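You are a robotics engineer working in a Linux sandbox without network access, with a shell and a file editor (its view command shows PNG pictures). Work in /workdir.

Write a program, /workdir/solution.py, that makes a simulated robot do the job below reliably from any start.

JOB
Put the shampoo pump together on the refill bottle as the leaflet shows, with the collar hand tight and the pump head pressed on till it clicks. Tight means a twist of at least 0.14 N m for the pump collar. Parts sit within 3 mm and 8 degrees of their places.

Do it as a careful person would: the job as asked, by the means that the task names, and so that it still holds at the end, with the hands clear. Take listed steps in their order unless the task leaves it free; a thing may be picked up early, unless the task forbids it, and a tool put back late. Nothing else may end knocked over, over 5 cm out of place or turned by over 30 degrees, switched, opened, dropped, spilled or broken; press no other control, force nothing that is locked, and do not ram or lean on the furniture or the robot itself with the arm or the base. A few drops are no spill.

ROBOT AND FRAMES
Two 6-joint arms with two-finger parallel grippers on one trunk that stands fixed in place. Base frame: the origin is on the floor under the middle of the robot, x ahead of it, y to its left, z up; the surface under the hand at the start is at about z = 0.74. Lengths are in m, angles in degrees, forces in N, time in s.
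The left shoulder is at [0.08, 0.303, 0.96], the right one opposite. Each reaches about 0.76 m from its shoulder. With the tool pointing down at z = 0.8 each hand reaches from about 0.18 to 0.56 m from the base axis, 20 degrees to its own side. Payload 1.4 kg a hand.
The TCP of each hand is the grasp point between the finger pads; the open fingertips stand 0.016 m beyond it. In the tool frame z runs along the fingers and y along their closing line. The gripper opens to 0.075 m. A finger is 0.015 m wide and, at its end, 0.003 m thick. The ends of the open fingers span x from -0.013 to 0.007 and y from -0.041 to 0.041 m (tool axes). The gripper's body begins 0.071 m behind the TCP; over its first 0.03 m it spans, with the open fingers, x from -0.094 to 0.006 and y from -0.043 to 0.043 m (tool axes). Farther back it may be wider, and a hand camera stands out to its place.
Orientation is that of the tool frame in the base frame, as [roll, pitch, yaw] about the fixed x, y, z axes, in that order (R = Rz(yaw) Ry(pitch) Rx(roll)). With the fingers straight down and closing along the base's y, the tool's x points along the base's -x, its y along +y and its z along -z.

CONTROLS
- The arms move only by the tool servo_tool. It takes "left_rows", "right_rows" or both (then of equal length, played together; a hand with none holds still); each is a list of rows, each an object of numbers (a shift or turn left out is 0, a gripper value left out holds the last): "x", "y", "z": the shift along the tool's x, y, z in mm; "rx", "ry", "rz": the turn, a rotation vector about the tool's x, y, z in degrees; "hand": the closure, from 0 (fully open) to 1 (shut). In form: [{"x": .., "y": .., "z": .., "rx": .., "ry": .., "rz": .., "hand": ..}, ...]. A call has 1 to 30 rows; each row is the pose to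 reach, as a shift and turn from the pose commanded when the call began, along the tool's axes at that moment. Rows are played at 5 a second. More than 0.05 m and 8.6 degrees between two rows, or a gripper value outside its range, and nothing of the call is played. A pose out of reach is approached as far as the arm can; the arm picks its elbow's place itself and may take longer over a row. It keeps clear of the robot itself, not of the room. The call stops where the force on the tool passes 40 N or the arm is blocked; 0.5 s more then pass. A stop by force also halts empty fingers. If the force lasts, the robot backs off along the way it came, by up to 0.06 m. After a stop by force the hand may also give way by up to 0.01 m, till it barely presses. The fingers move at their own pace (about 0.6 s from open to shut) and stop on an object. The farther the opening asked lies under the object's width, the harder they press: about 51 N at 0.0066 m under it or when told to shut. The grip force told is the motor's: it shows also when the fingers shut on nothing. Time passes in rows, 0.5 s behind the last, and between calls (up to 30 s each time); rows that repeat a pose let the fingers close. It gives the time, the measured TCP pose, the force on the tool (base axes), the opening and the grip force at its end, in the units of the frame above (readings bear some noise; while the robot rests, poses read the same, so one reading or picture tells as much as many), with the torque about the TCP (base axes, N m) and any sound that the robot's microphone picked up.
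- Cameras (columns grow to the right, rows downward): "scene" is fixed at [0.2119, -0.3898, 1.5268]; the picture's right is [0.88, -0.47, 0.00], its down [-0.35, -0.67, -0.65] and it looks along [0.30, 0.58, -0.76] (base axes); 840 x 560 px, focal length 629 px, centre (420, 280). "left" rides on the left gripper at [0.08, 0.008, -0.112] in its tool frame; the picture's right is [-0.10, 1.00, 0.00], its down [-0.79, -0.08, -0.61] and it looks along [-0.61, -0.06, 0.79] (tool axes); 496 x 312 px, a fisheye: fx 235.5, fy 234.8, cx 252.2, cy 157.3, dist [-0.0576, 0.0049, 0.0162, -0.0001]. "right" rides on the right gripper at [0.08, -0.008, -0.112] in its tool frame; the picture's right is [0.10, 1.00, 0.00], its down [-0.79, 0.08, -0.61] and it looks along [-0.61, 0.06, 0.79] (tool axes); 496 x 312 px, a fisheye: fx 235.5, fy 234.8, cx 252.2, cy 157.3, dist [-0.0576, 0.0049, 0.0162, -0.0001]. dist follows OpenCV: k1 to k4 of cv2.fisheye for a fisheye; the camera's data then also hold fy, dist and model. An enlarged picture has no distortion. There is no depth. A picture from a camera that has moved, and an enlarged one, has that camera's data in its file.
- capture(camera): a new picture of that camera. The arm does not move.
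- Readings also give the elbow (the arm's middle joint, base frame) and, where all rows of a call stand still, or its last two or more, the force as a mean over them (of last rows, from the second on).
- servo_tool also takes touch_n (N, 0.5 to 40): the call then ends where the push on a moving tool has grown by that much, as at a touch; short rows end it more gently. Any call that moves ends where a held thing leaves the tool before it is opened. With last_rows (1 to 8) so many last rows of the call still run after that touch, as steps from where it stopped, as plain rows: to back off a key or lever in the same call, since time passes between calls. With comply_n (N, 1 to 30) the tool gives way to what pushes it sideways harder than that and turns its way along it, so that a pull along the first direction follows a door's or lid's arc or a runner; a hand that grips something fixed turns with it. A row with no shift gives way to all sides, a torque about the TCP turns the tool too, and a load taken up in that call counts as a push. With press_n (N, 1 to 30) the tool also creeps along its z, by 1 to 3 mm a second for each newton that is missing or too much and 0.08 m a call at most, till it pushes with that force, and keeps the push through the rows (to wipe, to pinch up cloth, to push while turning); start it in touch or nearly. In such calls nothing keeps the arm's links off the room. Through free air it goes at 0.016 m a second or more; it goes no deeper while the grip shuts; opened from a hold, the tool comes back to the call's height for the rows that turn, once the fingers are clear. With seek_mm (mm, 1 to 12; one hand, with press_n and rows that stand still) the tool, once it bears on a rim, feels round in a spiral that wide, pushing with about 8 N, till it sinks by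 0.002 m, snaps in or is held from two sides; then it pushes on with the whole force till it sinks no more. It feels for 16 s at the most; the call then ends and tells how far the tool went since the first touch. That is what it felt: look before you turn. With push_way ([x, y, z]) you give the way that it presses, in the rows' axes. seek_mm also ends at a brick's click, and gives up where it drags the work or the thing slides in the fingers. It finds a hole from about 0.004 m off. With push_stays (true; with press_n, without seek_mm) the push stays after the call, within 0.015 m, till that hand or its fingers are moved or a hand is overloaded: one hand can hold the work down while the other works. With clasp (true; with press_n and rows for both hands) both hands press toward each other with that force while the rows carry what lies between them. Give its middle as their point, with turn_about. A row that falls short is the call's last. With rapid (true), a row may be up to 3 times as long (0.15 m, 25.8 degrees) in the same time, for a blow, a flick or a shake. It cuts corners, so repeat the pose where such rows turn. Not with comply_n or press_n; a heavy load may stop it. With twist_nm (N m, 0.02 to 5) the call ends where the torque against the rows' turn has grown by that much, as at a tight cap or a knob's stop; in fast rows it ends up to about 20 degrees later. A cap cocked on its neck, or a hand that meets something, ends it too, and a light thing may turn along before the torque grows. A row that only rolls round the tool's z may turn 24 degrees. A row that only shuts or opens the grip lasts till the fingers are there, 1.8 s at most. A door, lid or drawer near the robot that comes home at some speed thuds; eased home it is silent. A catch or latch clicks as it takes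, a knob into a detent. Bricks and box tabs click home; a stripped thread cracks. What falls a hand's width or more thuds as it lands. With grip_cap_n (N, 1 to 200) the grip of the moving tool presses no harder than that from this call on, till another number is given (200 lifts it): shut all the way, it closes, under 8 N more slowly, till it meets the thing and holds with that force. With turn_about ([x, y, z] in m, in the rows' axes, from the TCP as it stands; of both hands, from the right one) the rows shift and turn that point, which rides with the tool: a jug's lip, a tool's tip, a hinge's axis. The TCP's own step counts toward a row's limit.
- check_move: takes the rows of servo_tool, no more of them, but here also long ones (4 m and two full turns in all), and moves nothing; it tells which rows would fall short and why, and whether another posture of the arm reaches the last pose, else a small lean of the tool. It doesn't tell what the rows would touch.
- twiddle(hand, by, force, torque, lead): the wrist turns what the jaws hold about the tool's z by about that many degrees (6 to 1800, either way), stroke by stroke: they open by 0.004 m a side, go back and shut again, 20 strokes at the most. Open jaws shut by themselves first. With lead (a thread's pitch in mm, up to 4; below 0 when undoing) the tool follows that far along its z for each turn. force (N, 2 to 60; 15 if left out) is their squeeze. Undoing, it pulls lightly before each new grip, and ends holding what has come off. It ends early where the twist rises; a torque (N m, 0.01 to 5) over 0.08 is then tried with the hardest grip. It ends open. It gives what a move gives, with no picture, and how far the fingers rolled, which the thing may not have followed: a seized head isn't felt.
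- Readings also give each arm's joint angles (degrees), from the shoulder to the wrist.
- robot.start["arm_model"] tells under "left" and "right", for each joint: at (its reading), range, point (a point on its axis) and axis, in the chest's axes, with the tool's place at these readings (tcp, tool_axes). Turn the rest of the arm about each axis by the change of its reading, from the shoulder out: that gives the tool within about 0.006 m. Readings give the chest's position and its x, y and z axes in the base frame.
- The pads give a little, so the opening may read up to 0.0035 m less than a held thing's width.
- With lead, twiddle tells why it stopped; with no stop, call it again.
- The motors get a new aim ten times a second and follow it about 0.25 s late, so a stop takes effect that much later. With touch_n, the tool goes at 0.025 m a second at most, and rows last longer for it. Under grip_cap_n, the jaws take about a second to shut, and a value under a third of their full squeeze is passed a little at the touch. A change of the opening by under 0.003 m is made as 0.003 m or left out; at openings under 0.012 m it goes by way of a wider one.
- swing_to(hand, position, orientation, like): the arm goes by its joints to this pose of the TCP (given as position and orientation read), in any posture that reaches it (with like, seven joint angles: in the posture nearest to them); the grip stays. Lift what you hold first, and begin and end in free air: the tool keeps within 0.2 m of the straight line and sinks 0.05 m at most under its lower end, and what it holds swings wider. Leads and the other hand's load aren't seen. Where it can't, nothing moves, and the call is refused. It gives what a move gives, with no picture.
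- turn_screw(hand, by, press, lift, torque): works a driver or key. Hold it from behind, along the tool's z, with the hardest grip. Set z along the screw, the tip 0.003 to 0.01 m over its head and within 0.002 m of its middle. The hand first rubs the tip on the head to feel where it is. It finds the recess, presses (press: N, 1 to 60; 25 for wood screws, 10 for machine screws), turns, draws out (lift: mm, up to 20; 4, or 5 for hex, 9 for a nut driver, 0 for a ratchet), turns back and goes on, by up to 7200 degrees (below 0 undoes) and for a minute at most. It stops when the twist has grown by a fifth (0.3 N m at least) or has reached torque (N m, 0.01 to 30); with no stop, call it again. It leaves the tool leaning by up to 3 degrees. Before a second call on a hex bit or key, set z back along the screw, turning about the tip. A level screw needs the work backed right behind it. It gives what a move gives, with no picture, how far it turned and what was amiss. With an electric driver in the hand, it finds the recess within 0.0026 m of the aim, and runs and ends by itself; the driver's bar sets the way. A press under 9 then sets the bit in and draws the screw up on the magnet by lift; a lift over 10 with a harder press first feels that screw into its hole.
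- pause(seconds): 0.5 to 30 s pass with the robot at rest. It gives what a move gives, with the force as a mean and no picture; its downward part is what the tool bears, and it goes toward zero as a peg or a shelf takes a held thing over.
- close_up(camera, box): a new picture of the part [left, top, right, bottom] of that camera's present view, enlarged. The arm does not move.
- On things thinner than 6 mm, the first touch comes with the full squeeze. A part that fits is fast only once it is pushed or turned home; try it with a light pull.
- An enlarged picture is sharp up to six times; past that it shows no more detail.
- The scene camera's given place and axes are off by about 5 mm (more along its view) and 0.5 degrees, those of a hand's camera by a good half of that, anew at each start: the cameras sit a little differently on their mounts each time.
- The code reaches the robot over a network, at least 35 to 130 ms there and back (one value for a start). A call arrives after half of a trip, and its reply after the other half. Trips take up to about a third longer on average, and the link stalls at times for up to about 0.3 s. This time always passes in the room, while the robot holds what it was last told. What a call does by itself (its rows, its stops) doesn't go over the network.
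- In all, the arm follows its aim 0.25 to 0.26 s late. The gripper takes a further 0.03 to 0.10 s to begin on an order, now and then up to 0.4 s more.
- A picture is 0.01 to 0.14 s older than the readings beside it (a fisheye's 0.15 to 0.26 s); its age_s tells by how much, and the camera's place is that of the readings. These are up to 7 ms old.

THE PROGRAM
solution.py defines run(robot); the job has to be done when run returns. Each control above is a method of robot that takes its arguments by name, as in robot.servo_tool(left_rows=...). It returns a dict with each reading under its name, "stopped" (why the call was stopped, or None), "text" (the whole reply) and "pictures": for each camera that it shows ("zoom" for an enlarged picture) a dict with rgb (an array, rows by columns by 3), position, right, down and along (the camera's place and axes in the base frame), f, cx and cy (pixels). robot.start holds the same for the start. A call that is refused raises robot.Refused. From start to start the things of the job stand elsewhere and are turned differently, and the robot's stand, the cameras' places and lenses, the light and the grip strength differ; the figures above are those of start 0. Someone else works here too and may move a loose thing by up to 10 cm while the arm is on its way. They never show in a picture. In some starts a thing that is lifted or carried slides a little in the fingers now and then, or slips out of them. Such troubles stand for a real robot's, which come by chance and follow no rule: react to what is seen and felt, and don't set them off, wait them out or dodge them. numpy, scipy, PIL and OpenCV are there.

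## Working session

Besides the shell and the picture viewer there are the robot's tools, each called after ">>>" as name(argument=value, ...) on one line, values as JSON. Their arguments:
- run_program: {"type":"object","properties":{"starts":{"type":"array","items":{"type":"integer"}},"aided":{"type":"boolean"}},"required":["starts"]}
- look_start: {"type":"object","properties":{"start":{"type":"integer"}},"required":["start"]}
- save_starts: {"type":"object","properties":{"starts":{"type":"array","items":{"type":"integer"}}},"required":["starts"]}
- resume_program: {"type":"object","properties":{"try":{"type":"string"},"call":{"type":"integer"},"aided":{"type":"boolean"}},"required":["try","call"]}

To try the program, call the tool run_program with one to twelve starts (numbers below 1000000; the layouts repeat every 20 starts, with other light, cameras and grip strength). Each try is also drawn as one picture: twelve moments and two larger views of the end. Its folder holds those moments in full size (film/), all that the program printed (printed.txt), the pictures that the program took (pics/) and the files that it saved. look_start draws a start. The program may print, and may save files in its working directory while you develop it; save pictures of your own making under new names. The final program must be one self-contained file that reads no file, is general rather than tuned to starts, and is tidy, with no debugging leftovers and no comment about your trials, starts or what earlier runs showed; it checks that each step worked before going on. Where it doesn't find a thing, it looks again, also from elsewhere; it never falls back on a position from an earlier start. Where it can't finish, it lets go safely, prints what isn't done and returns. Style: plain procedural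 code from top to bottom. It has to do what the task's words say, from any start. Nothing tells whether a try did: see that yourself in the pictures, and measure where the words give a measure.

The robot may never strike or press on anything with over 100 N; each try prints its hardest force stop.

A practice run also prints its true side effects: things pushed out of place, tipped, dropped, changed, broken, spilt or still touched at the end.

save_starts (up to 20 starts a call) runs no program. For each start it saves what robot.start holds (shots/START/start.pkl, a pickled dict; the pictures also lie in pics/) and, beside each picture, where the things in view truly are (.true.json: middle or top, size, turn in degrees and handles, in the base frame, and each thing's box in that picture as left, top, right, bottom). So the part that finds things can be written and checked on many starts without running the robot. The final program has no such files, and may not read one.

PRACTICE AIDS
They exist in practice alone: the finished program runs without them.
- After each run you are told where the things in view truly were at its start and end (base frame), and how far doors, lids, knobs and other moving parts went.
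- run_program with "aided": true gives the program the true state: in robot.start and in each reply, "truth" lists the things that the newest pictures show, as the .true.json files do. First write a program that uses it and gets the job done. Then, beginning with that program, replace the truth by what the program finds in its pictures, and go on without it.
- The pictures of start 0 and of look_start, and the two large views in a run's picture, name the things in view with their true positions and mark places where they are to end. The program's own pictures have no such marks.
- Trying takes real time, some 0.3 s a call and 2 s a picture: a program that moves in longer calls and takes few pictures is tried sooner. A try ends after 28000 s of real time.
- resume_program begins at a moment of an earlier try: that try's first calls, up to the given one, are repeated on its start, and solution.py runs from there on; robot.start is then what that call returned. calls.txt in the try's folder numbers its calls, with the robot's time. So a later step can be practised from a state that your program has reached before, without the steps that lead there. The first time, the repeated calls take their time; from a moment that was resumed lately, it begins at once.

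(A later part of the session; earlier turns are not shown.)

```bash
cd /workdir; cat src/c_shape.py src/d_models.py src/e_fit.py
```

```text
# ---------------------------------------------------------------- shapes

CELL = 0.25


def box(low, high):
    return np.array(list(itertools.product(*zip(low, high))), float)


def disc(radius, z, x=0.0, y=0.0, count=16):
    a = np.linspace(0, 2 * np.pi, count, endpoint=False)
    return np.c_[x + radius * np.cos(a), y + radius * np.sin(a), np.full(count, z)]


def stud(radius, low, high, x, y):
    return np.vstack([disc(radius, z, x, y, 10) for z in (low, high)])


def skin(corners, spacing):
    """Points spread over the faces of a convex block."""
    points = []
    for a, b, c in corners[ConvexHull(corners).simplices]:
        n = int(max(norm(b - a), norm(c - a), norm(c - b)) / spacing) + 1
        points += [a + (i * (b - a) + j * (c - a)) / n for i in range(n + 1) for j in range(n + 1 - i)]
    points = np.array(points)
    return np.vstack([corners, points[np.unique((points // spacing), axis=0, return_index=True)[1]]])


def solid(colour, profile=(), blocks=(), spacing=1.5, wiry=False, slop=0.3):
    """A body made of a closed (radius, height) profile turned about z and of convex blocks.

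    Its edges are listed as rows of point, tangent and the normals of the two faces that meet there. Slop says how
    far the edges in a picture may lie from them.
    """
    ring = np.array(profile, float).reshape(-1, 2)
    body = {"profile": ring, "normals": unit(np.roll(ring, -1, 0) - ring)[:, ::-1] * [1, -1],
            "planes": [], "spacing": spacing, "colour": colour, "wiry": wiry, "slop": slop, "riders": []}
    body["pieces"] = [np.vstack([disc(*a), disc(*b)]) for a, b in zip(ring, ring[1:]) if a[1] != b[1]] + list(blocks)
    edges = []
    for (r, z), before, after in zip(ring, np.roll(body["normals"], 1, 0), body["normals"]):
        a = np.linspace(0, 2 * np.pi, int(2 * np.pi * r / spacing), endpoint=False)
        out = np.c_[np.cos(a), np.sin(a), 0 * a]
        edges.append(np.stack([out * r + UP * z, np.cross(UP, out), out * before[0] + UP * before[1],
                               out * after[0] + UP * after[1]], 1))
    if len(ring):
        body["field"] = profile_field(ring)
    for corners in blocks:
        hull = ConvexHull(corners)
        normals = hull.equations[:, :3]
        body["planes"].append(np.unique(hull.equations.round(4), axis=0))
        for face, k in np.ndindex(hull.neighbors.shape):
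            other = hull.neighbors[face, k]
            if face < other and normals[face] @ normals[other] < 0.9999:
                a, b = hull.points[np.delete(hull.simplices[face], k)]
                edges.append([[p, unit(b - a), normals[face], normals[other]] for p in dots(a, b, spacing)])
    edges = np.concatenate(edges)
    body["edges"] = edges[distance(body, edges[:, 0] + 0.4 * (edges[:, 2] + edges[:, 3])) > 0.1]
    body["middle"] = (edges[:, 0].min(0) + edges[:, 0].max(0)) / 2
    body["half"] = abs(np.vstack(body["pieces"]) - body["middle"]).max(0)
    body["radius"] = norm(edges[:, 0] - body["middle"]).max()
    return body


def dots(a, b, spacing):
    count = max(int(norm(b - a) / spacing + 0.5), 1)
    return a + (np.arange(count)[:, None] + 0.5) / count * (b - a)


def profile_field(ring):
    """Signed distances to a profile on a grid that reaches 5 mm beyond it."""
    r, z = np.meshgrid(np.arange(0, ring[:, 0].max() + 5, CELL), np.arange(-5, ring[:, 1].max() + 5, CELL))
    grid = np.stack([r, z], -1)
    nearest, inside = np.full(r.shape, np.inf), np.zeros(r.shape, bool)
    for a, b in zip(ring, np.roll(ring, -1, 0)):
        if a[0] or b[0]:
            t = np.clip((grid - a) @ (b - a) / ((b - a) @ (b - a)), 0, 1)
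            nearest = np.minimum(nearest, norm(grid - a - t[..., None] * (b - a)))
        if a[1] != b[1]:
            inside ^= ((a[1] > z) != (b[1] > z)) & (r < a[0] + (z - a[1]) * (b[0] - a[0]) / (b[1] - a[1]))
    return np.where(inside, -nearest, nearest)


def distance(body, points):
    """Signed distance from points in the body's frame to the body."""
    d = np.full(points.shape[:-1], np.inf)
    if "field" in body:
        r, z = np.hypot(points[..., 0], points[..., 1]) / CELL, (points[..., 2] + 5) / CELL
        rows, columns = body["field"].shape
        i, j = np.minimum(np.maximum(z, 0), rows - 1), np.minimum(r, columns - 1)
        d = body["field"][(i + 0.5).astype(int), (j + 0.5).astype(int)] + 0.9 * CELL * np.hypot(z - i, r - j)
    for planes in body["planes"]:
        d = np.minimum(d, (points @ planes[:, :3].T + planes[:, 3]).max(-1))
    return d


def outline(body, eye):
    """The edges that face an eye in the body's frame: points, tangents, outward ways, and which are contours."""
    point, tangent, first, second = body["edges"].transpose(1, 0, 2)
    sight = unit(eye - point)
    a, b = (sight * first).sum(1), (sight * second).sum(1)
    contour = (a > 0) != (b > 0)
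    keep = contour | ((np.minimum(a, b) > 0.2) & ((first * second).sum(1) < 0.8))
    if body["colour"] == "black":  # a glossy wall that is seen at a glance mirrors what lies beyond it
        keep &= (np.maximum(a, b) > 0.35) | (sight[:, 2] < 0.92)
    rows = [(point[keep], tangent[keep], (first + second)[keep], contour[keep])]
    ring, away = body["profile"], np.hypot(eye[0], eye[1])
    for start, end, (out, up) in zip(ring, np.roll(ring, -1, 0), body["normals"]):
        c = (out * start[0] + up * (start[1] - eye[2])) / (out * away + 1e-9)
        if out > 0.05 and abs(c) < 1:
            along = dots(start, end, body["spacing"])
            for a in heading(eye) * RAD + np.arccos(c) * np.array([-1, 1]):
                frame, ones = np.array([[np.cos(a), np.sin(a), 0], UP]), np.ones((len(along), 1))
                rows.append((along @ frame, ones * ([-up, out] @ frame), ones * ([out, up] @ frame), ones[:, 0] > 0))
    return [np.concatenate(column) for column in zip(*rows)]


def hidden(points, eye, body, T, margin):
    """Which points have the body at T, grown by margin, between them and the eye."""
    points, eye = at(inv(T), points), at(inv(T), eye)
    way, length = unit(eye - points), norm(eye - points)
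    nearest = ((body["middle"] - points) * way).sum(1)
    half = (body["radius"] + max(margin, 0)) ** 2 - norm(body["middle"] - points) ** 2 + nearest ** 2
    half = np.sqrt(np.maximum(half, 0))
    t, end = np.maximum(nearest - half, 0.7), np.minimum(nearest + half, length)
    blocked = np.zeros(len(points), bool)
    live = np.flatnonzero(t < end)
    while len(live):
        d = distance(body, points[live] + t[live, None] * way[live]) - margin
        blocked[live[d < 0]] = True
        t[live] += np.maximum(d, 1.2)
        live = live[(d >= 0) & (t[live] < end[live])]
    return blocked


# ---------------------------------------------------------------- the things and the grippers

def sphere(radius, height):
    return [(radius * np.sin(a * RAD) * (a < 180), height - radius * np.cos(a * RAD)) for a in range(0, 181, 20)]


# Each body stands on z = 0 the way up that it is built in. The nozzle, and the bottle's label turned by 90, face x.
VALVE_BOARD = [box((-85, -75, 0), (85, 75, 8)), box((-15.5, 25, 7), (15.5, 56, 80))]
PLUNGER_BOARD = [box((-80, -75, 0), (80, 75, 8))]
BODIES = {
    "bottle": solid("amber", [(0, 0), (26.5, 0), (28.6, 2.5), (28.6, 83), (26.3, 92), (18.6, 102.3), (18.6, 122),
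                              (16.3, 122), (16.3, 3), (0, 3)], spacing=2.5, slop=0.8),
    "seal": solid("red", [(12.7, 0), (14.2, 0), (15.6, 1.4), (15.6, 6), (18.5, 6), (18.5, 11), (13.7, 11),
                          (12.7, 10)]),
    "barrel": solid("white", [(0, 0), (2.4, 0), (3.5, 1), (3.5, 69), (9, 69), (12.25, 74), (12.25, 119), (18.3, 119),
                              (18.3, 123), (13, 123), (13, 131), (11, 131), (9.9, 129.8), (9.9, 75), (0, 75)]),
    "ball": solid("black", sphere(6.5, 6.5)),
    "spring": solid("white", [(0, 0), (8.9, 0), (8.9, 29.8), (0, 29.8)], wiry=True),
    "piston": solid("blue", [(0, 0), (7.8, 0), (9, 1.2), (9, 11), (8, 11.7), (5.9, 11.7), (5.9, 48.5), (4.5, 50),
                             (0, 50)]),
    "collar": solid("black", [(20, 0), (22.9, 0), (22.9, 30.5), (22, 33.3), (21, 35.5), (6.6, 35.5), (6.6, 32.3),
                              (20, 32.3)]),
    "head": solid("black", [(6.2, 0), (10, 0), (10, 10.8), (14, 12.8), (14, 21.8), (12, 24), (0, 24), (0, 12),
                            (6.2, 12)], [box((12, -4, 15.2), (45.4, 4, 22.3)), box((39, -2.4, 10), (44, 2.4, 16))]),
    "valve board": solid("pine", blocks=VALVE_BOARD + [stud(6, 7, 16, 56, 32), stud(11.5, 7, 12, -51, -39)], spacing=8),
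    "plunger board": solid("pine", blocks=PLUNGER_BOARD + [stud(6, 7, 16, -22, -42), stud(15, 7, 16, -43, 40)],
                           spacing=8),
}
for thing in BODIES.values():
    thing["skin"] = skin(np.vstack(thing["pieces"]), 7)
# What a camera makes out of a lying thing. Of the mirror-bright ball, that is the patch where it reflects the room.
LOOKS = {**BODIES, "spring": dict(BODIES["spring"], slop=0.7), "ball": solid("grey", sphere(4.6, 8.9), spacing=1),
         "valve board": solid("pine", blocks=VALVE_BOARD, spacing=5),
         "plunger board": solid("pine", blocks=PLUNGER_BOARD, spacing=5)}
POST = solid("pine", blocks=VALVE_BOARD[1:], spacing=8)
PARTS = ["seal", "barrel", "ball", "spring", "piston", "collar", "head"]
BOARDS = ["valve board", "plunger board"]
LABEL = 71.0  # how far the label reaches round the bottle to either side of its middle
DECK = solid("black", blocks=[box((-80, -415, TABLE), (162, 415, 893))], spacing=100)  # what the arms stand on
WALL = solid("white", blocks=[box((-200, 565, TABLE), (1000, 700, 1600))], spacing=300)  # seen from between the boards

OPEN = 75.0
# A finger's cross-sections in the tool frame: z, x from and to, thickness.
SECTIONS = [(15.5, -4.2, 4.4, 0.8), (14, -5.4, 6.1, 2.5), (-0.5, -18.3, 6.1, 5.1), (-12.5, -31, 6, 7.4),
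            (-32.5, -51, 9.5, 13), (-48, -80, 13, 22), (-53, -94, 15, 27), (-64, -94, 15, 27)]


def finger_blocks(side):
    cuts = [[(x, side * y, z) for x in (low, high) for y in (0, thick)] for z, low, high, thick in SECTIONS]
    return [np.array(sum(cuts[a:b], []), float) for a, b in ((0, 3), (2, 4), (3, 5), (4, 6), (5, 8))]


CUBE = np.array([15.5, 23, 15.5])
PALM_BLOCKS = [box((-94, -45, -88), (8, 45, -62)), stud(31, -170, -86, -44, 0), box((-96, -25, -122), (-70, 25, -86))]
CAMERA_BLOCKS = [box((-20, -14, -130), (78, 14, -114)), at(shift(87, 0, -121.5) @ ry(-37.5), box(-CUBE, CUBE))]
PALM = solid("black", blocks=PALM_BLOCKS, spacing=20)
CAMERA = solid("black", blocks=CAMERA_BLOCKS, spacing=20)
FINGERS = {side: solid("black", blocks=finger_blocks(side), spacing=6) for side in (-1, 1)}
FINGERTIPS = {side: solid("black", blocks=finger_blocks(side)[:2], spacing=0.6) for side in (-1, 1)}
for fingertip in FINGERTIPS.values():
    fingertip["edges"] = fingertip["edges"][fingertip["edges"][:, 0, 2] > -5]
PALM_SKIN = np.vstack([skin(block, 14) for block in PALM_BLOCKS + CAMERA_BLOCKS])
FINGER_SKIN = np.vstack([skin(block, spacing) for block, spacing in zip(finger_blocks(1), (3, 5, 7, 10, 12))])
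TIPS = shift(z=12)


# ---------------------------------------------------------------- fitting models to pictures

SEEN, WELL_SEEN = 0.4, 0.58  # shares of a thing's edges that the pictures bear out


def ramp(x, low, high):
    return np.minimum(np.maximum((x - low) / (high - low), 0), 1)


def tones(rgb):
    """Redness, blueness and brightness, as logarithms. Where red is burnt out, it is judged by the blue."""
    logs = np.log(np.asarray(rgb, np.float32) + 4)
    red, blue = logs[..., 0] - logs[..., 1], logs[..., 2] - logs[..., 1]
    return np.stack([np.where(rgb[..., 0] > 248, np.maximum(red, -0.72 * blue), red), blue, logs[..., 1]], -1)


def table_tones(rgb, usual):
    """The table's tones in one picture: the camera's usual ones, at the brightness of this exposure."""
    sample = tones(rgb[::8, ::8]).reshape(-1, 3)
    light = sample[(norm(sample[:, :2] - usual[:2]) < 0.09) & (abs(sample[:, 2] - usual[2]) < 0.6), 2]
    return np.array([*usual[:2], np.median(np.r_[light, np.full(150, usual[2])])], np.float32)


def likeness(colour, rgb, table):
    """How well pixels match a named colour, from 0 to 1, judged against the table's tones."""
    red, blue, light = np.moveaxis(tones(rgb) - table, -1, 0)
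    cool = blue - red
    if colour == "red":
        return ramp(np.minimum(red, red + blue + 0.1), 0.15, 0.35)
    if colour == "blue":
        return ramp(cool, 0.6, 0.85)
    if colour == "amber":
        return ramp(cool, -0.18, -0.38) * ramp(red + blue, 0.3, 0.15)
    if colour == "pine":
        return (0.4 + 0.6 * ramp(red + 0.65 * blue, -0.015, -0.05)) * ramp(cool, 0.33, 0.23)
    grey = ramp(cool, 0.18, 0.33) * ramp(cool, 0.85, 0.65)
    if colour == "white":
        return grey * ramp(light, -0.7, -0.35)
    if colour == "black":
        dark = ramp(light, -0.65, -1.0) * ramp(abs(cool - 0.25), 0.65, 0.45)
        return np.maximum(dark, grey * ramp(light, 0.25, -0.05))
    return grey


def project(view, points):
    p = at(inv(view["T"]), points)
    return p[..., :2] / np.maximum(p[..., 2:], 1) * view["f"] + [view["cx"] - 0.5, view["cy"] - 0.5]


def visible_edges(view, body, T, others):
    """A body's edge points that the view shows, with tangents, outward ways and which lie on the silhouette."""
    eye = view["T"][:3, 3]
    points, tangents, outward, contour = outline(body, at(inv(T), eye))
    points, tangents, outward = at(T, points), tangents @ T[:3, :3].T, unit(outward @ T[:3, :3].T)
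    across = np.cross(tangents, unit(points - eye))
    pixels = project(view, points)
    keep = np.flatnonzero((norm(across) > 0.3) & ((pixels > 6) & (pixels < len(view["rgb"]) - 7)).all(1))
    across = unit(across) * np.sign((across * outward).sum(1))[:, None]
    keep = keep[~hidden(points[keep] + 0.3 * outward[keep], eye, body, T, -0.1)]
    for other, place, margin in others:
        keep = keep[~hidden(points[keep] + unit(eye - points[keep]) * margin, eye, other, place, margin)]
    beyond = points[keep] + 0.7 * across[keep]
    free = contour[keep] & ~hidden(beyond + (beyond - eye), eye, body, T, 0)
    return points[keep], tangents[keep], across[keep], free


def glitter(view, point):
    """How much each pixel is like a wire that lies near a point on the wood: a thin line, cooler than beside it."""
    size = int(4 * view["f"] / norm(point - view["T"][:3, 3])) | 1
    cool = cv2.GaussianBlur(tones(view["rgb"]) @ np.float32([-1, 1, 0]), (0, 0), size / 14)
    return ramp(cv2.morphologyEx(cool, cv2.MORPH_TOPHAT, np.ones((size, size))), 0.08, 0.17)


def coils(view, T):
    """A picture, from 0 to 60, of where a view shows the spring at T.

    It is known by thin wires side by side across its axis, and against the table also by its colour.
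    """
    middle = at(T, BODIES["spring"]["middle"])
    way = unit(project(view, middle + T[:3, 2]) - project(view, middle)) * view["f"] / norm(middle - view["T"][:3, 3])

    def smoothed(picture, how, length):
        half = (way * length / 2).clip(-40, 40).round().astype(int)
        size = abs(half).max()
        line = cv2.line(np.zeros((2 * size + 1, 2 * size + 1), np.uint8), size - half, size + half, 1)
        return cv2.morphologyEx(picture, how, line)

    picture = tones(view["rgb"]) @ np.float32([[0, -2], [0, 2], [1, 0]])
    thin = norm(smoothed(picture, cv2.MORPH_CLOSE, 3.5) - smoothed(picture, cv2.MORPH_OPEN, 3.5))
    grey = likeness("grey", view["rgb"], view["table"])
    wires = ramp(thin, 0.08, 0.4) * (0.25 + 0.75 * grey)
    if middle[2] < TABLE + 60:
        wires = np.max([wires, grey, glitter(view, middle)], 0)
    return 60 * smoothed(wires, cv2.MORPH_CLOSE, 7)


def edge_offsets(view, body, points, tangents, across, free, reach):
    """How far across each edge point the picture's edge lies, how much it counts, and how plain it is."""
    pixels = project(view, points)
    step = project(view, points + across) - pixels
    along = project(view, points + tangents) - pixels
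    s = np.linspace(-1, 1, 31) * max(1.3 * reach, 7 / np.median(norm(step)))
    beside = np.array([-0.3, 0, 0.3]) * body["spacing"]
    grid = pixels[:, None] + s[:, None] * step[:, None] + beside[:, None, None, None] * along[:, None]
    rgb = cv2.remap(view["coils" if body["wiry"] else "rgb"], grid.reshape(-1, len(s), 2).astype(np.float32), None,
                    cv2.INTER_LINEAR, borderMode=cv2.BORDER_REPLICATE).reshape(3, len(points), len(s), -1).mean(0)
    like = rgb[..., 0] / 60 if body["wiry"] else likeness(body["colour"], rgb, view["table"])
    slope = norm(rgb[:, 4:-2] + rgb[:, 5:-1] - rgb[:, 1:-5] - rgb[:, 2:-4]) / 2
    within, without = (like[:, :-6] + like[:, 1:-5]) / 2, (like[:, 5:-1] + like[:, 6:]) / 2
    gate = np.where(free[:, None], within * (1 - 0.75 * without) + 0.06, 0.4 * within * without + 0.02)
    clear = np.maximum(slope - np.quantile(slope, 0.25, axis=1)[:, None], 0)
    merit = (gate * clear ** 2 / (clear ** 2 + 100))[:, 1:-1]
    merit *= (slope[:, 1:-1] >= slope[:, :-2]) & (slope[:, 1:-1] >= slope[:, 2:])
    k = (merit * np.exp(-(s[4:-4] / s[-4]) ** 2) * clear[:, 1:-1] ** 0.3).argmax(1)
    rows = np.arange(len(k))
    a, b, c = slope[rows, k], slope[rows, k + 1], slope[rows, k + 2]
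    offset = s[k + 4] + np.clip((a - c) / np.minimum(a - 2 * b + c, -1e-6) / 2, -1, 1) * (s[1] - s[0])
    return offset, merit[rows, k], ramp(clear[rows, k + 1], 2.5, 7) * (0.5 + 0.5 * like[:, :15].max(1))


def leverage(frame, points, across):
    """How far each of the six motions of a frame carries the points across their edges."""
    way = across @ frame[:3, :3]
    return np.c_[way, np.cross(at(inv(frame), points), way) * RAD]


def fit(views, guesses, others=(), reaches=(5, 4, 3, 2, 1.4, 1, 1)):
    """Lay models onto their edges in several views at once.

    guesses maps a name to (body, pose, frame, doubt): doubt says how far the pose may be off along and about the
    axes of frame. Bodies may ride on the body. Views taken from one stand of a camera share its error. Returns the
    poses; for each the share of its visible edges that the pictures bear out; and the cameras.
    """
    if "spring" in guesses:
        views = [dict(view, coils=coils(view, guesses["spring"][1])) for view in views]
    stands = {view["stand"]: view for view in views}
    keys = list(guesses) + list(stands)
    doubt = np.concatenate([guess[3] for guess in guesses.values()] + [view["doubt"] for view in stands.values()])
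    slot = {key: slice(6 * i, 6 * i + 6) for i, key in enumerate(keys)}
    x = np.zeros(len(doubt))
    for reach in reaches:
        poses = {name: moved(T, frame, x[slot[name]]) for name, (_, T, frame, _) in guesses.items()}
        members = [(name, member, poses[name] @ P) for name, (body, *_) in guesses.items()
                   for member, P in [(body, np.eye(4)), *body["riders"]]]
        rows, names = [], []
        for view, (name, body, T) in itertools.product(views, members):
            seen = dict(view, T=moved(view["T"], view["T"], x[slot[view["stand"]]]))
            rest = [(other, P, 0) for _, other, P in members if other is not body]
            points, tangents, across, free = visible_edges(seen, body, T, [*view["hands"], *others, *rest])
            if len(points) < 4:
                continue
            offset, merit, plain = edge_offsets(seen, body, points, tangents, across, free, reach)
            J = np.zeros((len(points), len(x)))
            J[:, slot[name]] = leverage(guesses[name][2], points, across)
            J[:, slot[view["stand"]]] = -leverage(view["T"], points, across)
            pixel, slop = norm(points - seen["T"][:3, 3]) / view["f"], np.full(len(points), body["slop"])
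            rows.append(np.c_[offset + J @ x, merit * (free | (reach < 2.5)), pixel, plain, slop, J])
            names += [name] * len(points)
        if not rows:
            return poses, dict.fromkeys(guesses, 0), {stand: view["T"] for stand, view in stands.items()}
        rows = np.concatenate(rows)
        (target, merit, pixel, plain, slop), J = rows[:, :5].T, rows[:, 5:]
        for width in (1, 0.5, 0.3, 0.2):
            scale = np.hypot(width * reach, pixel)
            weight = merit / (1 + ((target - J @ x) / scale) ** 2) ** 2 / (slop ** 2 + pixel ** 2 + reach ** 2 / 25)
            x = np.linalg.solve(J.T @ (J * weight[:, None]) + np.diag(doubt ** -2.0), J.T @ (weight * target))
    agrees = plain * (abs(target - J @ x) < slop + pixel)
    support = {name: np.average(agrees, weights=(np.array(names) == name) / slop) if names.count(name) >= 12 else 0
               for name in guesses}
    return ({name: moved(T, frame, x[slot[name]]) for name, (_, T, frame, _) in guesses.items()}, support,
            {stand: moved(view["T"], view["T"], x[slot[stand]]) for stand, view in stands.items()})


def fit_hard(views, guesses, others, names, tries=12):
    """Fit, and start anew from farther off for as long as the pictures do not bear out the named things well."""
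    best, rng = fit(views, guesses, others), np.random.default_rng(0)
    needed = sum(best[1].values()) + 0.08
    for turn in range(tries):
        name = min(names, key=best[1].get)
        body, T, frame, doubt = guesses[name]
        if best[1][name] > (SEEN if body["wiry"] else WELL_SEEN):
            break
        if turn % 3:
            result = fit(views, guesses | {name: (body, moved(T, frame, rng.normal(0, 2 * doubt)), frame, doubt)}, others)
        else:
            shaken = [dict(view, T=moved(view["T"], view["T"], rng.normal(0, view["doubt"]) * bool(turn))) for view in views]
            result = fit(shaken, guesses, others, (11, 9, 7, 5, 4, 3, 2, 1.4, 1, 1))
        if sum(result[1].values()) > needed:
            best, needed = result, sum(result[1].values())
    return best
```

```bash
sleep 200; cat /tmp/fa.txt /tmp/fb.txt; for k in $(seq 0 19); do echo "== $k"; grep -E "PROBLEM|grasp (head)" /tmp/fake_start$k/log.txt | cut -c1-200; done
```

```text
The pump is assembled.
0 sim 633.4000000000003 calls 438 pics 119 cpu 36.176493708
The pump is assembled.
2 sim 582.2000000000011 calls 383 pics 113 cpu 38.848900216
The pump is assembled.
4 sim 624.1000000000013 calls 396 pics 116 cpu 57.048074817
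The pump is assembled.
6 sim 704.1000000000012 calls 445 pics 131 cpu 46.273527435
The pump is assembled.
8 sim 613.7999999999993 calls 409 pics 115 cpu 31.113165483
The pump is assembled.
10 sim 611.9000000000012 calls 384 pics 113 cpu 41.355424579
The pump is assembled.
12 sim 575.7000000000011 calls 382 pics 113 cpu 34.281683586
The pump is assembled.
14 sim 626.8000000000002 calls 436 pics 119 cpu 33.417629722
The pump is assembled.
16 sim 570.7999999999998 calls 371 pics 111 cpu 41.681346419
The pump is assembled.
18 sim 600.5999999999988 calls 405 pics 115 cpu 35.34478696
The pump is assembled.
1 sim 610.9999999999991 calls 407 pics 115 cpu 34.001085564
The pump is assembled.
3 sim 681.2000000000005 calls 452 pics 122 cpu 49.325142898
The pump is assembled.
5 sim 617.099999999999 calls 408 pics 115 cpu 44.376319264
The pump is assembled.
7 sim 669.2999999999996 calls 440 pics 123 cpu 54.047790748
The pump is assembled.
9 sim 602.8000000000014 calls 385 pics 113 cpu 29.287638606
The pump is assembled.
11 sim 672.7000000000005 calls 453 pics 122 cpu 36.086667092
The pump is assembled.
13 sim 564.1000000000008 calls 380 pics 113 cpu 31.777727723
The pump is assembled.
15 sim 616.6999999999988 calls 406 pics 115 cpu 41.181274213
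The pump is assembled.
17 sim 591.8000000000009 calls 387 pics 113 cpu 38.117925648
The pump is assembled.
19 sim 590.0000000000011 calls 385 pics 113 cpu 39.902338243
== 0
397 580s grasp head 17.20 [right, <[ 3.8 -2.2 26.6] z[-0.3   0.17 -0.94] y-30>, 28, 44.00] None []
== 1
366 560s grasp head 16.64 [right, <[-3.8 -2.2 26.6] z[ 0.3   0.17 -0.94] y-150>, 28, 44.00] None []
== 2
342 524s grasp head 16.20 [right, <[ 3.8  2.2 26.6] z[-0.3  -0.17 -0.94] y30>, 28, 44.00] None []
== 3
411 625s grasp head 16.01 [left, <[-5.1  2.9 25.7] z[ 0.43 -0.25 -0.87] y150>, 28, 44.00] None []
== 4
355 569s grasp head 16.08 [right, <[ 3.8  2.2 26.6] z[-0.3  -0.17 -0.94] y30>, 28, 44.00] None []
== 5
366 553s grasp head 13.20 [right, <[ 5.7  1.5 25.7] z[-0.48 -0.13 -0.87] y15>, 28, 44.00] None []
== 6
344 538s grasp head 2.77 [left, <[-8.  -2.1 23.2] z[ 0.74  0.2  -0.64] y-165>, 28, 35.00] None []
385 589s PROBLEM the head does not sit right
== 7
397 608s grasp head 11.50 [right, <[ 6.2  3.6 24.5] z[-0.56 -0.32 -0.77] y30>, 28, 44.00] None []
== 8
367 560s grasp head 15.62 [right, <[ 3.8 -2.2 26.6] z[-0.3   0.17 -0.94] y-30>, 28, 44.00] None []
== 9
343 544s grasp head 14.97 [right, <[ 3.8  2.2 26.6] z[-0.3  -0.17 -0.94] y30>, 28, 44.00] None []
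== 10
343 555s grasp head 14.59 [right, <[ 4.4 -0.  26.6] z[-0.34  0.   -0.94] y-0>, 28, 44.00] None []
== 11
399 589s grasp head 32.23 [right, <[ 0.  -0.  -6.5] z[-0.06  0.06  1.  ] y135>, 20, 36.00] [<[ 358.7   32.6 1059.4] z[0.21 0.96 0.17] y155>, [left, <[-3.8 -2.2 26.6] z[ 0.3   0.17 -0.94] y-150>, 28, 4
== 12
341 523s grasp head 17.39 [right, <[-3.8 -2.2 26.6] z[ 0.3   0.17 -0.94] y-150>, 28, 44.00] None []
== 13
340 515s grasp head 14.95 [right, <[-2.4 -1.4 27.2] z[ 0.15  0.09 -0.98] y-150>, 28, 44.00] None []
== 14
395 573s grasp head 12.07 [right, <[-0.9 -0.5 27.5] z[ 0.  0. -1.] y-150>, 28, 44.00] None []
== 15
364 561s grasp head 17.12 [right, <[-3.8 -2.2 26.6] z[ 0.3   0.17 -0.94] y-150>, 28, 44.00] None []
== 16
330 514s grasp head 15.84 [right, <[ 3.8  2.2 26.6] z[-0.3  -0.17 -0.94] y30>, 28, 44.00] None []
== 17
344 532s grasp head 14.51 [right, <[ 4.4 -0.  26.6] z[-0.34  0.   -0.94] y-0>, 28, 44.00] None []
== 18
364 545s grasp head 15.96 [right, <[ 5.1  2.9 25.7] z[-0.43 -0.25 -0.87] y30>, 28, 44.00] None []
== 19
342 534s grasp head 14.05 [left, <[-3.8 -2.2 26.6] z[ 0.3   0.17 -0.94] y-150>, 28, 44.00] None []
```

```bash
cd /workdir; python3 build.py final; awk 'length>120{print FILENAME": "FNR": "length": "$0}' solution.py; python3 -m pyflakes solution.py 2>&1 | head; python3 - <<'E'
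import ast,collections
src=open('/workdir/solution.py').read();t=ast.parse(src)
# unused globals
names=collections.Counter(n.id for n in ast.walk(t) if isinstance(n,ast.Name) and isinstance(n.ctx,ast.Load))
for n in t.body:
    if isinstance(n,ast.FunctionDef):
        if not names[n.name]: print('unused fn',n.name)
        st={x.id for x in ast.walk(n) if isinstance(x,ast.Name) and isinstance(x.ctx,ast.Store)}|{a.arg for a in n.args.args}
        ld={x.id for x in ast.walk(n) if isinstance(x,ast.Name) and isinstance(x.ctx,ast.Load)}
        if st-ld-{'_'}: print(n.name,st-ld)
    elif isinstance(n,ast.Assign):
        for x in ast.walk(n):
            if isinstance(x,ast.Name) and isinstance(x.ctx,ast.Store) and not names[x.id]: print('unused',x.id)
    elif isinstance(n,(ast.Import,ast.ImportFrom)):
        for a in n.names:
            if not names[a.asname or a.name]: print('unused import',a.name)
import builtins
defined={x.id for x in ast.walk(t) if isinstance(x,ast.Name) and isinstance(x.ctx,ast.Store)}|{x.name for x in ast.walk(t) if isinstance(x,(ast.FunctionDef,ast.ExceptHandler))}|{x.arg for x in ast.walk(t) if isinstance(x,ast.arg)}|{a.asname or a.name for x in ast.walk(t) if isinstance(x,(ast.Import,ast.ImportFrom)) for a in x.names}|set(dir(builtins))
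print('undefined',set(names)-defined)
E
cat src/h_calib.py src/i_find.py
```

```text
2377 lines
solution.py: 561: 122:             result = fit(views, guesses | {name: (body, moved(T, frame, rng.normal(0, 2 * doubt)), frame, doubt)}, others)
solution.py: 563: 125:             shaken = [dict(view, T=moved(view["T"], view["T"], rng.normal(0, view["doubt"]) * bool(turn))) for view in views]
solution.py: 739: 121:     """How hard the fingertips at T can press down before the arm trails its command so far that it counts as blocked."""
solution.py: 890: 123:                 J[i, :, columns] = np.transpose([gap(here, camera(i, x + d / 100)) * 100 for d in np.eye(len(x))[columns]])
solution.py: 929: 121:            "piston": [STANDING, LYING], "collar": [STANDING, LYING, UPSIDE_DOWN], "head": [STANDING, LYING, UPSIDE_DOWN],
solution.py: 958: 124:             like = cv2.morphologyEx(np.maximum(like, glitter(view, points.mean(0))), cv2.MORPH_CLOSE, np.ones((size, size)))
solution.py: 1050: 124:             trial = rested(np.clip(angles + turns, *limits), p + rng.normal(size=p.shape) * size * (2 + body["radius"] / 8))
solution.py: 1102: 123:     doubt = {"bottle": (5, 3, 0.3, 0.01), "ball": (3, 3, 0.01, 0.01), "spring": (4, 3, 0.01, 12)}.get(name, (4, 3, 12, 12))
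solution.py: 1306: 124: PASSING_SPOTS = {"seal": [(3.5, 31.2, 13)], "barrel": [(81, 24.5, 9)], "ball": [], "spring": [(7, 17.8, 10), (4, 17.8, 10)],
solution.py: 1491: 122:         taken = rating(taker, [T @ step, drawn(T @ step, 50)], shell(taking.opening), bodies + limbs(giver, first, 15), 4)
solution.py: 1564: 122:                 options.append((held + span / 10 - 3 * SIDE[hand] * T[1, 2], grasp, middle + span / 2, middle - span / 2))
python3.13: No module named pyflakes
unused fn wrap
watch {'seen'}
compare {'cams'}
undefined set()


# ---------------------------------------------------------------- calibrating the arms by their own pictures

def fit_mount(robot, hand):
    """Correct the camera's place on the gripper by where it sees the two fingertips."""
    T, half = tool(hand), arms[hand]["opening"] / 2
    views = [close_up(robot, hand, at(T, [0, side * half, 2]), 24) for side in (-1, 1)]
    for view in views:
        view.update(hands=[], doubt=np.array([4, 4, 6, 0.01, 0.01, 0.01]))
    dump(hand + "_tips.pkl", (views, T, half))  # DEBUG
    guesses = {side: (FINGERTIPS[side], T @ shift(y=side * half), T, np.full(6, 0.01)) for side in (-1, 1)}
    _, support, cameras = fit(views, guesses, reaches=(7, 7, 5, 3, 2, 1.4, 1, 1))
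    log("mount", hand, support, gap(T @ arms[hand]["mount"], cameras[views[0]["stand"]]))  # DEBUG
    seen = min(support.values()) > 0.25
    if seen:
        arms[hand]["mount"] = inv(T) @ cameras[views[0]["stand"]]
    return seen


def features(lens, grey, mask):
    """Rays to the distinctive spots of a fisheye picture, and their descriptors."""
    large = cv2.resize(grey, None, fx=2, fy=2, interpolation=cv2.INTER_CUBIC)
    spots, marks = cv2.SIFT_create(1200, contrastThreshold=0.02).detectAndCompute(large, mask)
    flat = (np.array([spot.pt for spot in spots]) + 0.25) / 2 - 0.5 - [lens["cx"], lens["cy"]]
    flat /= [lens["f"], lens["fy"]]
    angles = np.linspace(0, 1.4, 300)
    angle = np.interp(norm(flat), bent(lens, angles), angles)
    return np.c_[unit(flat) * np.sin(angle)[:, None], np.cos(angle)], np.sqrt(marks / marks.sum(1, keepdims=True))


def tracks(shots):
    """Spots that three or more pictures share: for each sighting its picture, its spot and its ray."""
    masks = {}
    for hand in SIDE:
        own_body = np.percentile([shot["grey"] for shot in shots if shot["hand"] == hand], 85, axis=0) < 110
        masks[hand] = cv2.resize(1 - cv2.dilate(own_body.astype(np.uint8), np.ones((7, 7))), None, fx=2, fy=2)
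    found = [features(arms[shot["hand"]]["lens"], shot["grey"], masks[shot["hand"]]) for shot in shots]
    first = np.cumsum([0] + [len(rays) for rays, _ in found])
    links = []
    for i, j in itertools.combinations(range(len(shots)), 2):
        alike = found[i][1] @ found[j][1].T
        best, (second, top) = alike.argmax(1), np.partition(alike, -2, axis=1)[:, -2:].T
        own = np.flatnonzero((alike.argmax(0)[best] == np.arange(len(best))) & (1 - top < 0.55 * (1 - second)))
        if len(own) >= 15:
            a, b = found[i][0][own], found[j][0][best[own]]
            _, good = cv2.findEssentialMat(a[:, :2] / a[:, 2:], b[:, :2] / b[:, 2:], np.eye(3), cv2.USAC_DEFAULT,
                                           0.999, 0.003)
            if good is not None and good.sum() >= 14:
                links.append(np.c_[first[i] + own, first[j] + best[own]][good.ravel() > 0])
    links = np.concatenate(links).T
    _, spot = connected_components(coo_matrix((np.ones(links.shape[1]), links), (first[-1],) * 2), directed=False)
    shot = np.repeat(np.arange(len(shots)), np.diff(first))
    seen = coo_matrix((np.ones(len(spot)), (spot, shot))).toarray()
    keep = ((seen.sum(1) >= 3) & (seen.max(1) == 1))[spot]
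    return shot[keep], np.unique(spot[keep], return_inverse=True)[1], np.vstack([rays for rays, _ in found])[keep]


def totals(index, values):
    out = np.zeros((index.max() + 1, *values.shape[1:]))
    np.add.at(out, index, values)
    return out


def calibrate(shots):
    """Find the joints' zero errors and the cameras' and shoulders' true places by bundle adjustment.

    Returns the spots that the pictures share, in the base frame.
    """
    shot, spot, rays = tracks(shots)
    nominal = {hand: arms[hand]["mount"] for hand in SIDE}
    own = {"left": slice(0, 18), "right": slice(18, 36)}
    doubt = np.r_[np.concatenate([[2.0] * 6 + [arms[hand]["mount doubt"]] * 3 + [0.25] * 3 + [8, 3, 2, 0.3, 0.3, 0.001]
                                  for hand in own]), np.full(6 * len(shots), 0.1)]
    x, count = np.zeros(len(doubt)), len(shots)

    def camera(i, x):
        hand = shots[i]["hand"]
        offset, mount, base = x[own[hand]].reshape(3, 6)
        arms[hand].update(offset=offset, mount=moved(nominal[hand], TIPS, mount),
                          base=moved(np.eye(4), shift(60, 300 * SIDE[hand], 960), base))
        return true_pose(hand, shots[i]["q"] + x[36 + 6 * i:42 + 6 * i]) @ arms[hand]["mount"]

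    for step, scale in enumerate([0.1] * 3 + [0.03] * 3 + [0.01] * 4 + [0.004] * 4 + [0.002] * 8):
        if step in (0, 10):
            J = np.zeros((count, 6, len(x)))
            for i in range(count):
                columns, here = own[shots[i]["hand"]], camera(i, x)
                J[i, :, columns] = np.transpose([gap(here, camera(i, x + d / 100)) * 100 for d in np.eye(len(x))[columns]])
                J[i, :, 36 + 6 * i:42 + 6 * i] = J[i, :, columns][:, :6]
            J = J.reshape(6 * count, -1)
        cameras = np.array([camera(i, x) for i in range(count)])
        eye, ray = cameras[shot, :3, 3], np.einsum("nij,nj->ni", cameras[shot, :3, :3], rays)
        if step == 0:
            flat = np.eye(3) - ray[:, :, None] * ray[:, None]
            spots = np.linalg.solve(totals(spot, flat + 1e-6 * np.eye(3)), totals(spot, flat @ eye[..., None]))[..., 0]
            depth = (totals(spot, ((spots[spot] - eye) * ray).sum(1)) / np.bincount(spot))[spot]
            depth = np.where(depth > 100, np.clip(depth, 200, 3000), 1500)
            spots = totals(spot, eye + ray * depth[:, None]) / np.bincount(spot)[:, None]
        way = unit(spots[spot] - eye)
        root = 2 / np.sqrt(scale ** 2 + norm(way - ray) ** 2)[:, None, None]
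        miss = root * (way - ray)[..., None]
        by_spot = root * (np.eye(3) - way[:, :, None] * way[:, None]) / norm(spots[spot] - eye)[:, None, None]
        by_camera = np.concatenate([-by_spot, root * RAD * np.cross(np.eye(3), ray[:, None])], 2)
        loose = np.linalg.inv(totals(spot, by_spot.mT @ by_spot) + 3e-6 * np.eye(3))
        pull = totals(spot, by_spot.mT @ miss)
        both = np.zeros((count, len(spots), 6, 3))
        both[shot, spot] = by_camera.mT @ by_spot
        through, both = [m.transpose(0, 2, 1, 3).reshape(6 * count, -1) for m in (both @ loose, both)]
        firm, push = -through @ both.T, -through @ pull.ravel()
        for i in range(count):
            rows = by_camera[shot == i].reshape(-1, 6)
            firm[6 * i:6 * i + 6, 6 * i:6 * i + 6] += rows.T @ rows
            push[6 * i:6 * i + 6] += rows.T @ miss[shot == i].ravel()
        change = -np.linalg.solve(J.T @ firm @ J + np.diag(doubt ** -2.0), J.T @ push + x / doubt ** 2)
        x += change
        spots -= (loose @ (pull + (both.T @ J @ change).reshape(-1, 3, 1)))[..., 0]
    for i in range(count):
        camera(i, x)
    log("calibration", len(spots), np.bincount(shot), np.median(norm(way - ray)) * 235, x[:18], x[18:36], x[36:].std())  # DEBUG
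    return spots[totals(spot, norm(way - ray)) / np.bincount(spot) < 0.003]


# ---------------------------------------------------------------- finding things

WORKSPACE = np.array([[290.0, -430], [680, 560]])
STANDING, LYING, UPSIDE_DOWN = (0, 24), (80, 100), (156, 180)
STANCES = {"seal": [STANDING, UPSIDE_DOWN], "barrel": [(75, 105)], "spring": [(0, 0), (90, 90)],
           "piston": [STANDING, LYING], "collar": [STANDING, LYING, UPSIDE_DOWN], "head": [STANDING, LYING, UPSIDE_DOWN],
           "bottle": [(0, 0)]}


def covered(view, bodies):
    """Which pixels of a view the bodies cover, with a little to spare."""
    mask = np.zeros(view["rgb"].shape[:2], np.uint8)
    for body, T, _ in bodies:
        for piece in body["pieces"]:
            if at(inv(view["T"]) @ T, piece)[:, 2].max() > 10:
                cv2.fillConvexPoly(mask, cv2.convexHull(project(view, at(T, piece)).astype(np.int32)), 1)
    return cv2.dilate(mask, np.ones((7, 7))) > 0


def sample(view, picture, points, others):
    """The values of a picture made from a view at points in space; NaN where the view does not show them."""
    picture = np.pad(np.where(covered(view, [*view["hands"], *others]), np.nan, picture), 1, constant_values=np.nan)
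    column, row = np.clip(project(view, points) + 1.5, 0, len(picture) - 1).astype(np.int32).T
    return picture[row, column]


def presence(views, body, points, others):
    """How well the views agree that each point is filled with the body's colour, from 0 to 1."""
    total, count = np.full(len(points), np.log(0.2), np.float32), np.ones(len(points), np.float32)
    live = np.arange(len(points))
    for view in views:
        like = likeness(body["colour"], view["rgb"], view["table"])
        if body["wiry"]:
            size = int(5 * view["f"] / norm(points.mean(0) - view["T"][:3, 3])) + 2
            like = cv2.morphologyEx(np.maximum(like, glitter(view, points.mean(0))), cv2.MORPH_CLOSE, np.ones((size, size)))
        values = sample(view, np.log(0.08 + cv2.blur(like, (3, 3))), points[live], others)
        total[live] += np.nan_to_num(values)
        count[live] += np.isfinite(values)
        live = live[(count[live] < 6) | (total[live] > count[live] * np.log(0.12))]
    return np.exp(total / count)


def plan_view(views, mix, region, cell, height, others):
    """What the views agree on for a level plane, as a mix of tones. Returns its grid and the values there."""
    grid = np.mgrid[tuple(slice(a, b, cell) for a, b in zip(*region))]
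    points = np.c_[grid.reshape(2, -1).T, np.full(grid[0].size, height)]
    layers = np.array([sample(view, (tones(cv2.blur(view["rgb"], (3, 3))) - view["table"]) @ mix, points, others)
                       for view in views])
    layers[0, np.isnan(layers).all(0)] = 0
    return grid, np.nanmedian(layers, 0).reshape(grid[0].shape), np.isfinite(layers).sum(0).reshape(grid[0].shape)


def find_boards(views):
    """Enter the two boards in places: pale rectangles in a plan of the table that is made from all the views."""
    cell = 2.5
    grid, plan, _ = plan_view(views, [-5, -3.2, 1], WORKSPACE, cell, TABLE + 5, around())
    plan = plan.clip(-0.3, 0.5)
    yaws, scores = np.arange(-134, -45, 1.5), []
    for yaw in yaws:
        score = 0
        for side, (length, away) in enumerate([(75, 82), (82, 75)] * 2):
            u, v, _ = at(rz(-yaw - 90 * side), np.mgrid[-48:49, -48:49, :1].reshape(3, -1).T * cell).T
            step = (abs(v) < length) * (away - u) * np.exp(-((away - u) / 6) ** 2)
            score += np.sqrt(cv2.filter2D(plan, -1, step.reshape(97, 97) / abs(step).sum()).clip(0))
        scores.append(score)
    scores, found = np.array(scores), []
    for _ in BOARDS:
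        k, i, j = np.unravel_index(scores.argmax(), scores.shape)
        found.append(shift(*grid[:, i, j], TABLE) @ rz(yaws[k]))
        log("  board", found[-1], yaws[k], scores.max())  # DEBUG
        scores[:, norm(np.moveaxis(grid, 0, -1) - grid[:, i, j]) < 150] = 0
    log("  next", scores.max())  # DEBUG
    for name, T in zip(BOARDS, sorted(found, key=lambda T: -T[1, 3])):
        poses, _, _ = fit(best_views(views, name, T, 12), {name: guess(name, T, (4, 1, 0.01, 2))}, around())
        places[name] = poses[name]


def probes(body, inner, outer, count=140):
    """Points near the body's surface, at signed distances between inner and outer."""
    corners = np.vstack(body["pieces"])
    points = np.random.default_rng(0).uniform(corners.min(0) - outer - 1, corners.max(0) + outer + 1, (20000, 3))
    d = distance(body, points)
    return points[(d > inner) & (d < outer)][:count]


def glints(views, others, region):
    """Poses for the ball, with scores: small cool patches that have warm wood all round them."""
    ring = (abs(norm(np.moveaxis(np.mgrid[-7:8, -7:8], 0, -1)) - 6) < 0.6).astype(np.uint8)
    found = []
    for floor in (TABLE, TABLE + 8):
        grid, cool, count = plan_view(views, [-1, 1, 0], region + [[-12], [12]], 1.5, floor + 8.5, others)
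        score = (cv2.blur(cool, (4, 4)) - cv2.dilate(cool, ring)) * (count > 1)
        peaks = np.argwhere(score == cv2.dilate(score, np.ones((15, 15))))
        found += [(shift(*grid[:, i, j], floor), score[i, j]) for i, j in peaks]
    return sorted(found, key=lambda item: -item[1])[:4]


def candidates(views, name, others, region):
    """For each way in which a thing may rest, the poses that best fill the space that has its colour, with scores."""
    body, rng = LOOKS[name], np.random.default_rng(0)
    cell, top = (5, 870) if name == "bottle" else (3, 806)
    low = np.r_[region[0], TABLE - 4]
    grid = np.mgrid[tuple(slice(a, b, cell) for a, b in zip(low, [*region[1], top]))].astype(np.float32)
    points = grid.reshape(3, -1).T
    volume = presence(views, body, points, others)
    odds = np.maximum(volume.astype(float) - 0.2, 1e-3) ** 3
    volume = np.pad(volume.reshape(grid.shape[1:]), 1)
    inside, outside = probes(body, -2, -0.4) - body["middle"], probes(body, 3, 7) - body["middle"]
    hull = np.vstack(BODIES[name]["pieces"])
    hull = hull[ConvexHull(hull).vertices] - body["middle"]
    weights = np.r_[np.full(len(inside), 1 / len(inside)), np.full(len(outside), -0.8 / len(outside))]

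    def rested(angles, p):
        R = Rotation.from_euler("zyz", angles, degrees=True).as_matrix()
        below = (R[:, 2] @ hull.T).min(1)
        p[:, 2] = np.clip(p[:, 2] + below, TABLE - 3, TABLE + (0 if name == "bottle" else 9)) - below
        index = (np.vstack([inside, outside]) @ R.mT + (p[:, None] - low)) / cell + 1
        return angles, p, map_coordinates(volume, index.transpose(2, 0, 1), order=1) @ weights

    found = []
    for least, most in STANCES[name]:
        limits = np.array([[-999, least, -999], [999, most, 999]])
        angles = rng.uniform(*limits, (1500, 3))
        p = points[rng.choice(len(points), len(angles), p=odds / odds.sum())] - Rotation.from_euler(
            "zyz", angles, degrees=True).apply(inside[rng.integers(len(inside), size=len(angles))])
        angles, p, score = rested(angles, p)
        for size in np.geomspace(1, 0.1, 30):
            turns = rng.normal(size=p.shape) * size * min(700 / body["radius"], 25)
            trial = rested(np.clip(angles + turns, *limits), p + rng.normal(size=p.shape) * size * (2 + body["radius"] / 8))
            better = trial[2] > score
            angles[better], p[better], score[better] = (values[better] for values in trial)
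            keep = np.argsort(-score)[:max(int(0.88 * len(score)), 120)]
            angles, p, score = angles[keep], p[keep], score[keep]
        best = []
        for (spin, tilt, yaw), middle, value in zip(angles, p, score):
            T = shift(*middle) @ rz(yaw) @ ry(tilt) @ rz(spin) @ shift(*-body["middle"])
            if len(best) < 2 and all(apart(name, T, other) > body["radius"] for other, _ in best):
                best.append((T, value))
        found += best
    return [(T, value) for T, value in found if value > 0.75 * max(value for _, value in found)]


def apart(name, A, B):
    """How far two poses of a thing differ, leaving out what its symmetry hides."""
    body = BODIES[name]
    ends = body["middle"] + body["radius"] * np.array([UP, -UP] + [[1, 0, 0]] * (name == "head"))
    turned = norm(at(A, ends[::-1]) - at(B, ends)).max() if name == "spring" else np.inf
    return min(norm(at(A, ends) - at(B, ends)).max(), turned)


def around(*skipped):
    """The bodies that stand about, with their poses, leaving out the named ones; with the bottle, all on it."""
    skipped += tuple(built) * ("bottle" in skipped)
    return [(BODIES[name], T, 1.0) for name, T in places.items() if name not in skipped] + list(fixed.values())


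def best_views(views, name, T, count):
    """The views that show most of a thing, and largest."""
    worth = []
    for view in views:
        points = visible_edges(view, LOOKS[name], T, [*view["hands"], *around(name)])[0]
        worth.append(len(points) * min(view["f"], 500) / norm(T[:3, 3] - view["T"][:3, 3]) ** 1.5)
    return [views[i] for i in np.argsort(worth)[::-1][:count] if worth[i]]


def guess(name, T, doubt, *skipped):
    """A guess for fit that may be off by so many mm and degrees, across and along the vertical.

    On the bottle ride the parts that show there, leaving out the named ones.
    """
    across, high, tilt, yaw = doubt
    frame = shift(*at(T, LOOKS[name]["middle"]))
    riders = [(BODIES[part], inv(places["bottle"]) @ places[part]) for part in built[1:]
              if name == "bottle" and part not in ("ball", "spring", *skipped)]
    return dict(LOOKS[name], riders=riders), T, frame, np.array([across, across, high, tilt, tilt, yaw], float)


def find(views, name, region=WORKSPACE):
    """Search the views for a thing. Returns its likeliest pose and the share of its edges that they bear out."""
    others = around(name, *BOARDS) + [(POST, places[BOARDS[0]], 1)]
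    doubt = {"bottle": (5, 3, 0.3, 0.01), "ball": (3, 3, 0.01, 0.01), "spring": (4, 3, 0.01, 12)}.get(name, (4, 3, 12, 12))
    results = [(0, None, 0)]
    for T, score in glints(views, others, region) if name == "ball" else candidates(views, name, others, region):
        if score > 0.05:
            poses, support, _ = fit(best_views(views, name, T, 8), {name: guess(name, T, doubt)}, around(name))
            log("  candidate", name, T, score, poses[name], support[name])  # DEBUG
            results.append((support[name] ** 2 * score, poses[name], support[name]))
    return max(results, key=lambda result: result[0])[1:]


def label_yaw(views, T):
    """How the bottle at T is turned, from the two upright edges of its label, and how plain these are."""
    cameras = fit(views, {"bottle": guess("bottle", T, (0.01, 0.01, 0.01, 0.01))}, around("bottle"))[2]
    out, heights = disc(1, 0, count=360), np.arange(26, 66, 2.0)
    points = T[:3, 3] + 28.7 * out + heights[:, None, None] * UP
    steps, seen = 0, 0
    for view in views:
        view = dict(view, T=cameras[view["stand"]])
        blue = sample(view, tones(view["rgb"])[..., 1:].sum(-1), points.reshape(-1, 3), []).reshape(len(heights), -1)
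        blue[:, (unit(view["T"][:3, 3] - points[0]) * out).sum(1) < 0.25] = np.nan
        step = sum(np.roll(blue, -k, 1) - np.roll(blue, k, 1) for k in (1, 2, 3, 4)) / 4
        steps += np.median(np.nan_to_num(step), 0)
        seen += np.isfinite(step).mean(0) > 0.5
    steps /= np.maximum(seen, 1)
    score = np.roll(steps, int(LABEL)) - np.roll(steps, -int(LABEL))
    return score.argmax() + 90.0, score.max()


def find_leaflet(spots):
    """A block that covers the leaflet, from the printed spots on its leaning face; else a wall behind the things."""
    spots = spots[(spots[:, 0] > 600) & (spots[:, 0] < 950) & (abs(spots[:, 1]) < 500) & (spots[:, 2] > TABLE + 15)]
    if len(spots) < 15:
        return solid("white", blocks=[box((690, -600, TABLE), (750, 600, TABLE + 320))], spacing=50), np.eye(4), 1.0
    a, b, c = spots[np.random.default_rng(0).integers(len(spots), size=(3, 300))]
    normals = unit(np.cross(b - a, c - a))
    near = (abs(((spots[:, None] - a) * normals).sum(-1)) < 4) & (norm(normals) > 0.5)
    spots = spots[near[:, near.sum(0).argmax()]]
    back = np.linalg.svd(spots - spots.mean(0))[2][2]
    back *= np.sign(back[0])
    side = unit(np.cross(UP, back))
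    T = pose(np.c_[back, side, np.cross(back, side)], spots.mean(0))
    width = at(inv(T), spots)[:, 1]
    T = T @ shift(0, (width.min() + width.max()) / 2, (TABLE - T[2, 3]) / T[2, 2])
    half = max(420 - np.ptp(width) / 2, np.ptp(width) / 2) + 5
    return solid("white", blocks=[box((0, -half, 0), (60, half, 320))], spacing=50), T, 1.0


def headroom(name, T):
    """How far a thing at T is above what it would rest on."""
    points = at(T, BODIES[name]["edges"][:, 0])
    boards = [distance(LOOKS[board], at(inv(places[board]), points)).min() for board in BOARDS]
    return min(points[:, 2].min() - TABLE, *boards)


def level():
    """Tilt and lift the calibrated frame till the things rest on the table and the boards. Returns that change."""
    things, middle, x = [name for name in places if name not in BOARDS], shift(500, 50, TABLE), np.zeros(3)
    for board in BOARDS:
        places[board][2, 3] = TABLE
    levers = np.array([[1, places[name][1, 3] - 50, 500 - places[name][0, 3]] for name in things]) * [1, RAD, RAD]
    for width in (4, 2, 1, 1):
        change = moved(np.eye(4), middle, np.r_[0, 0, x, 0])
        error = np.array([headroom(name, change @ places[name]) for name in things])
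        weighted = levers.T / (1 + (error / width) ** 2) ** 2
        x = np.linalg.solve(weighted @ levers + np.diag([0.02, 2, 2]), weighted @ (levers @ x - error))
    log("level", x, dict(zip(things, error)))  # DEBUG
    for arm in arms.values():
        arm["base"] = change @ arm["base"]
    for name in things:
        places[name] = change @ places[name]
    return change
```

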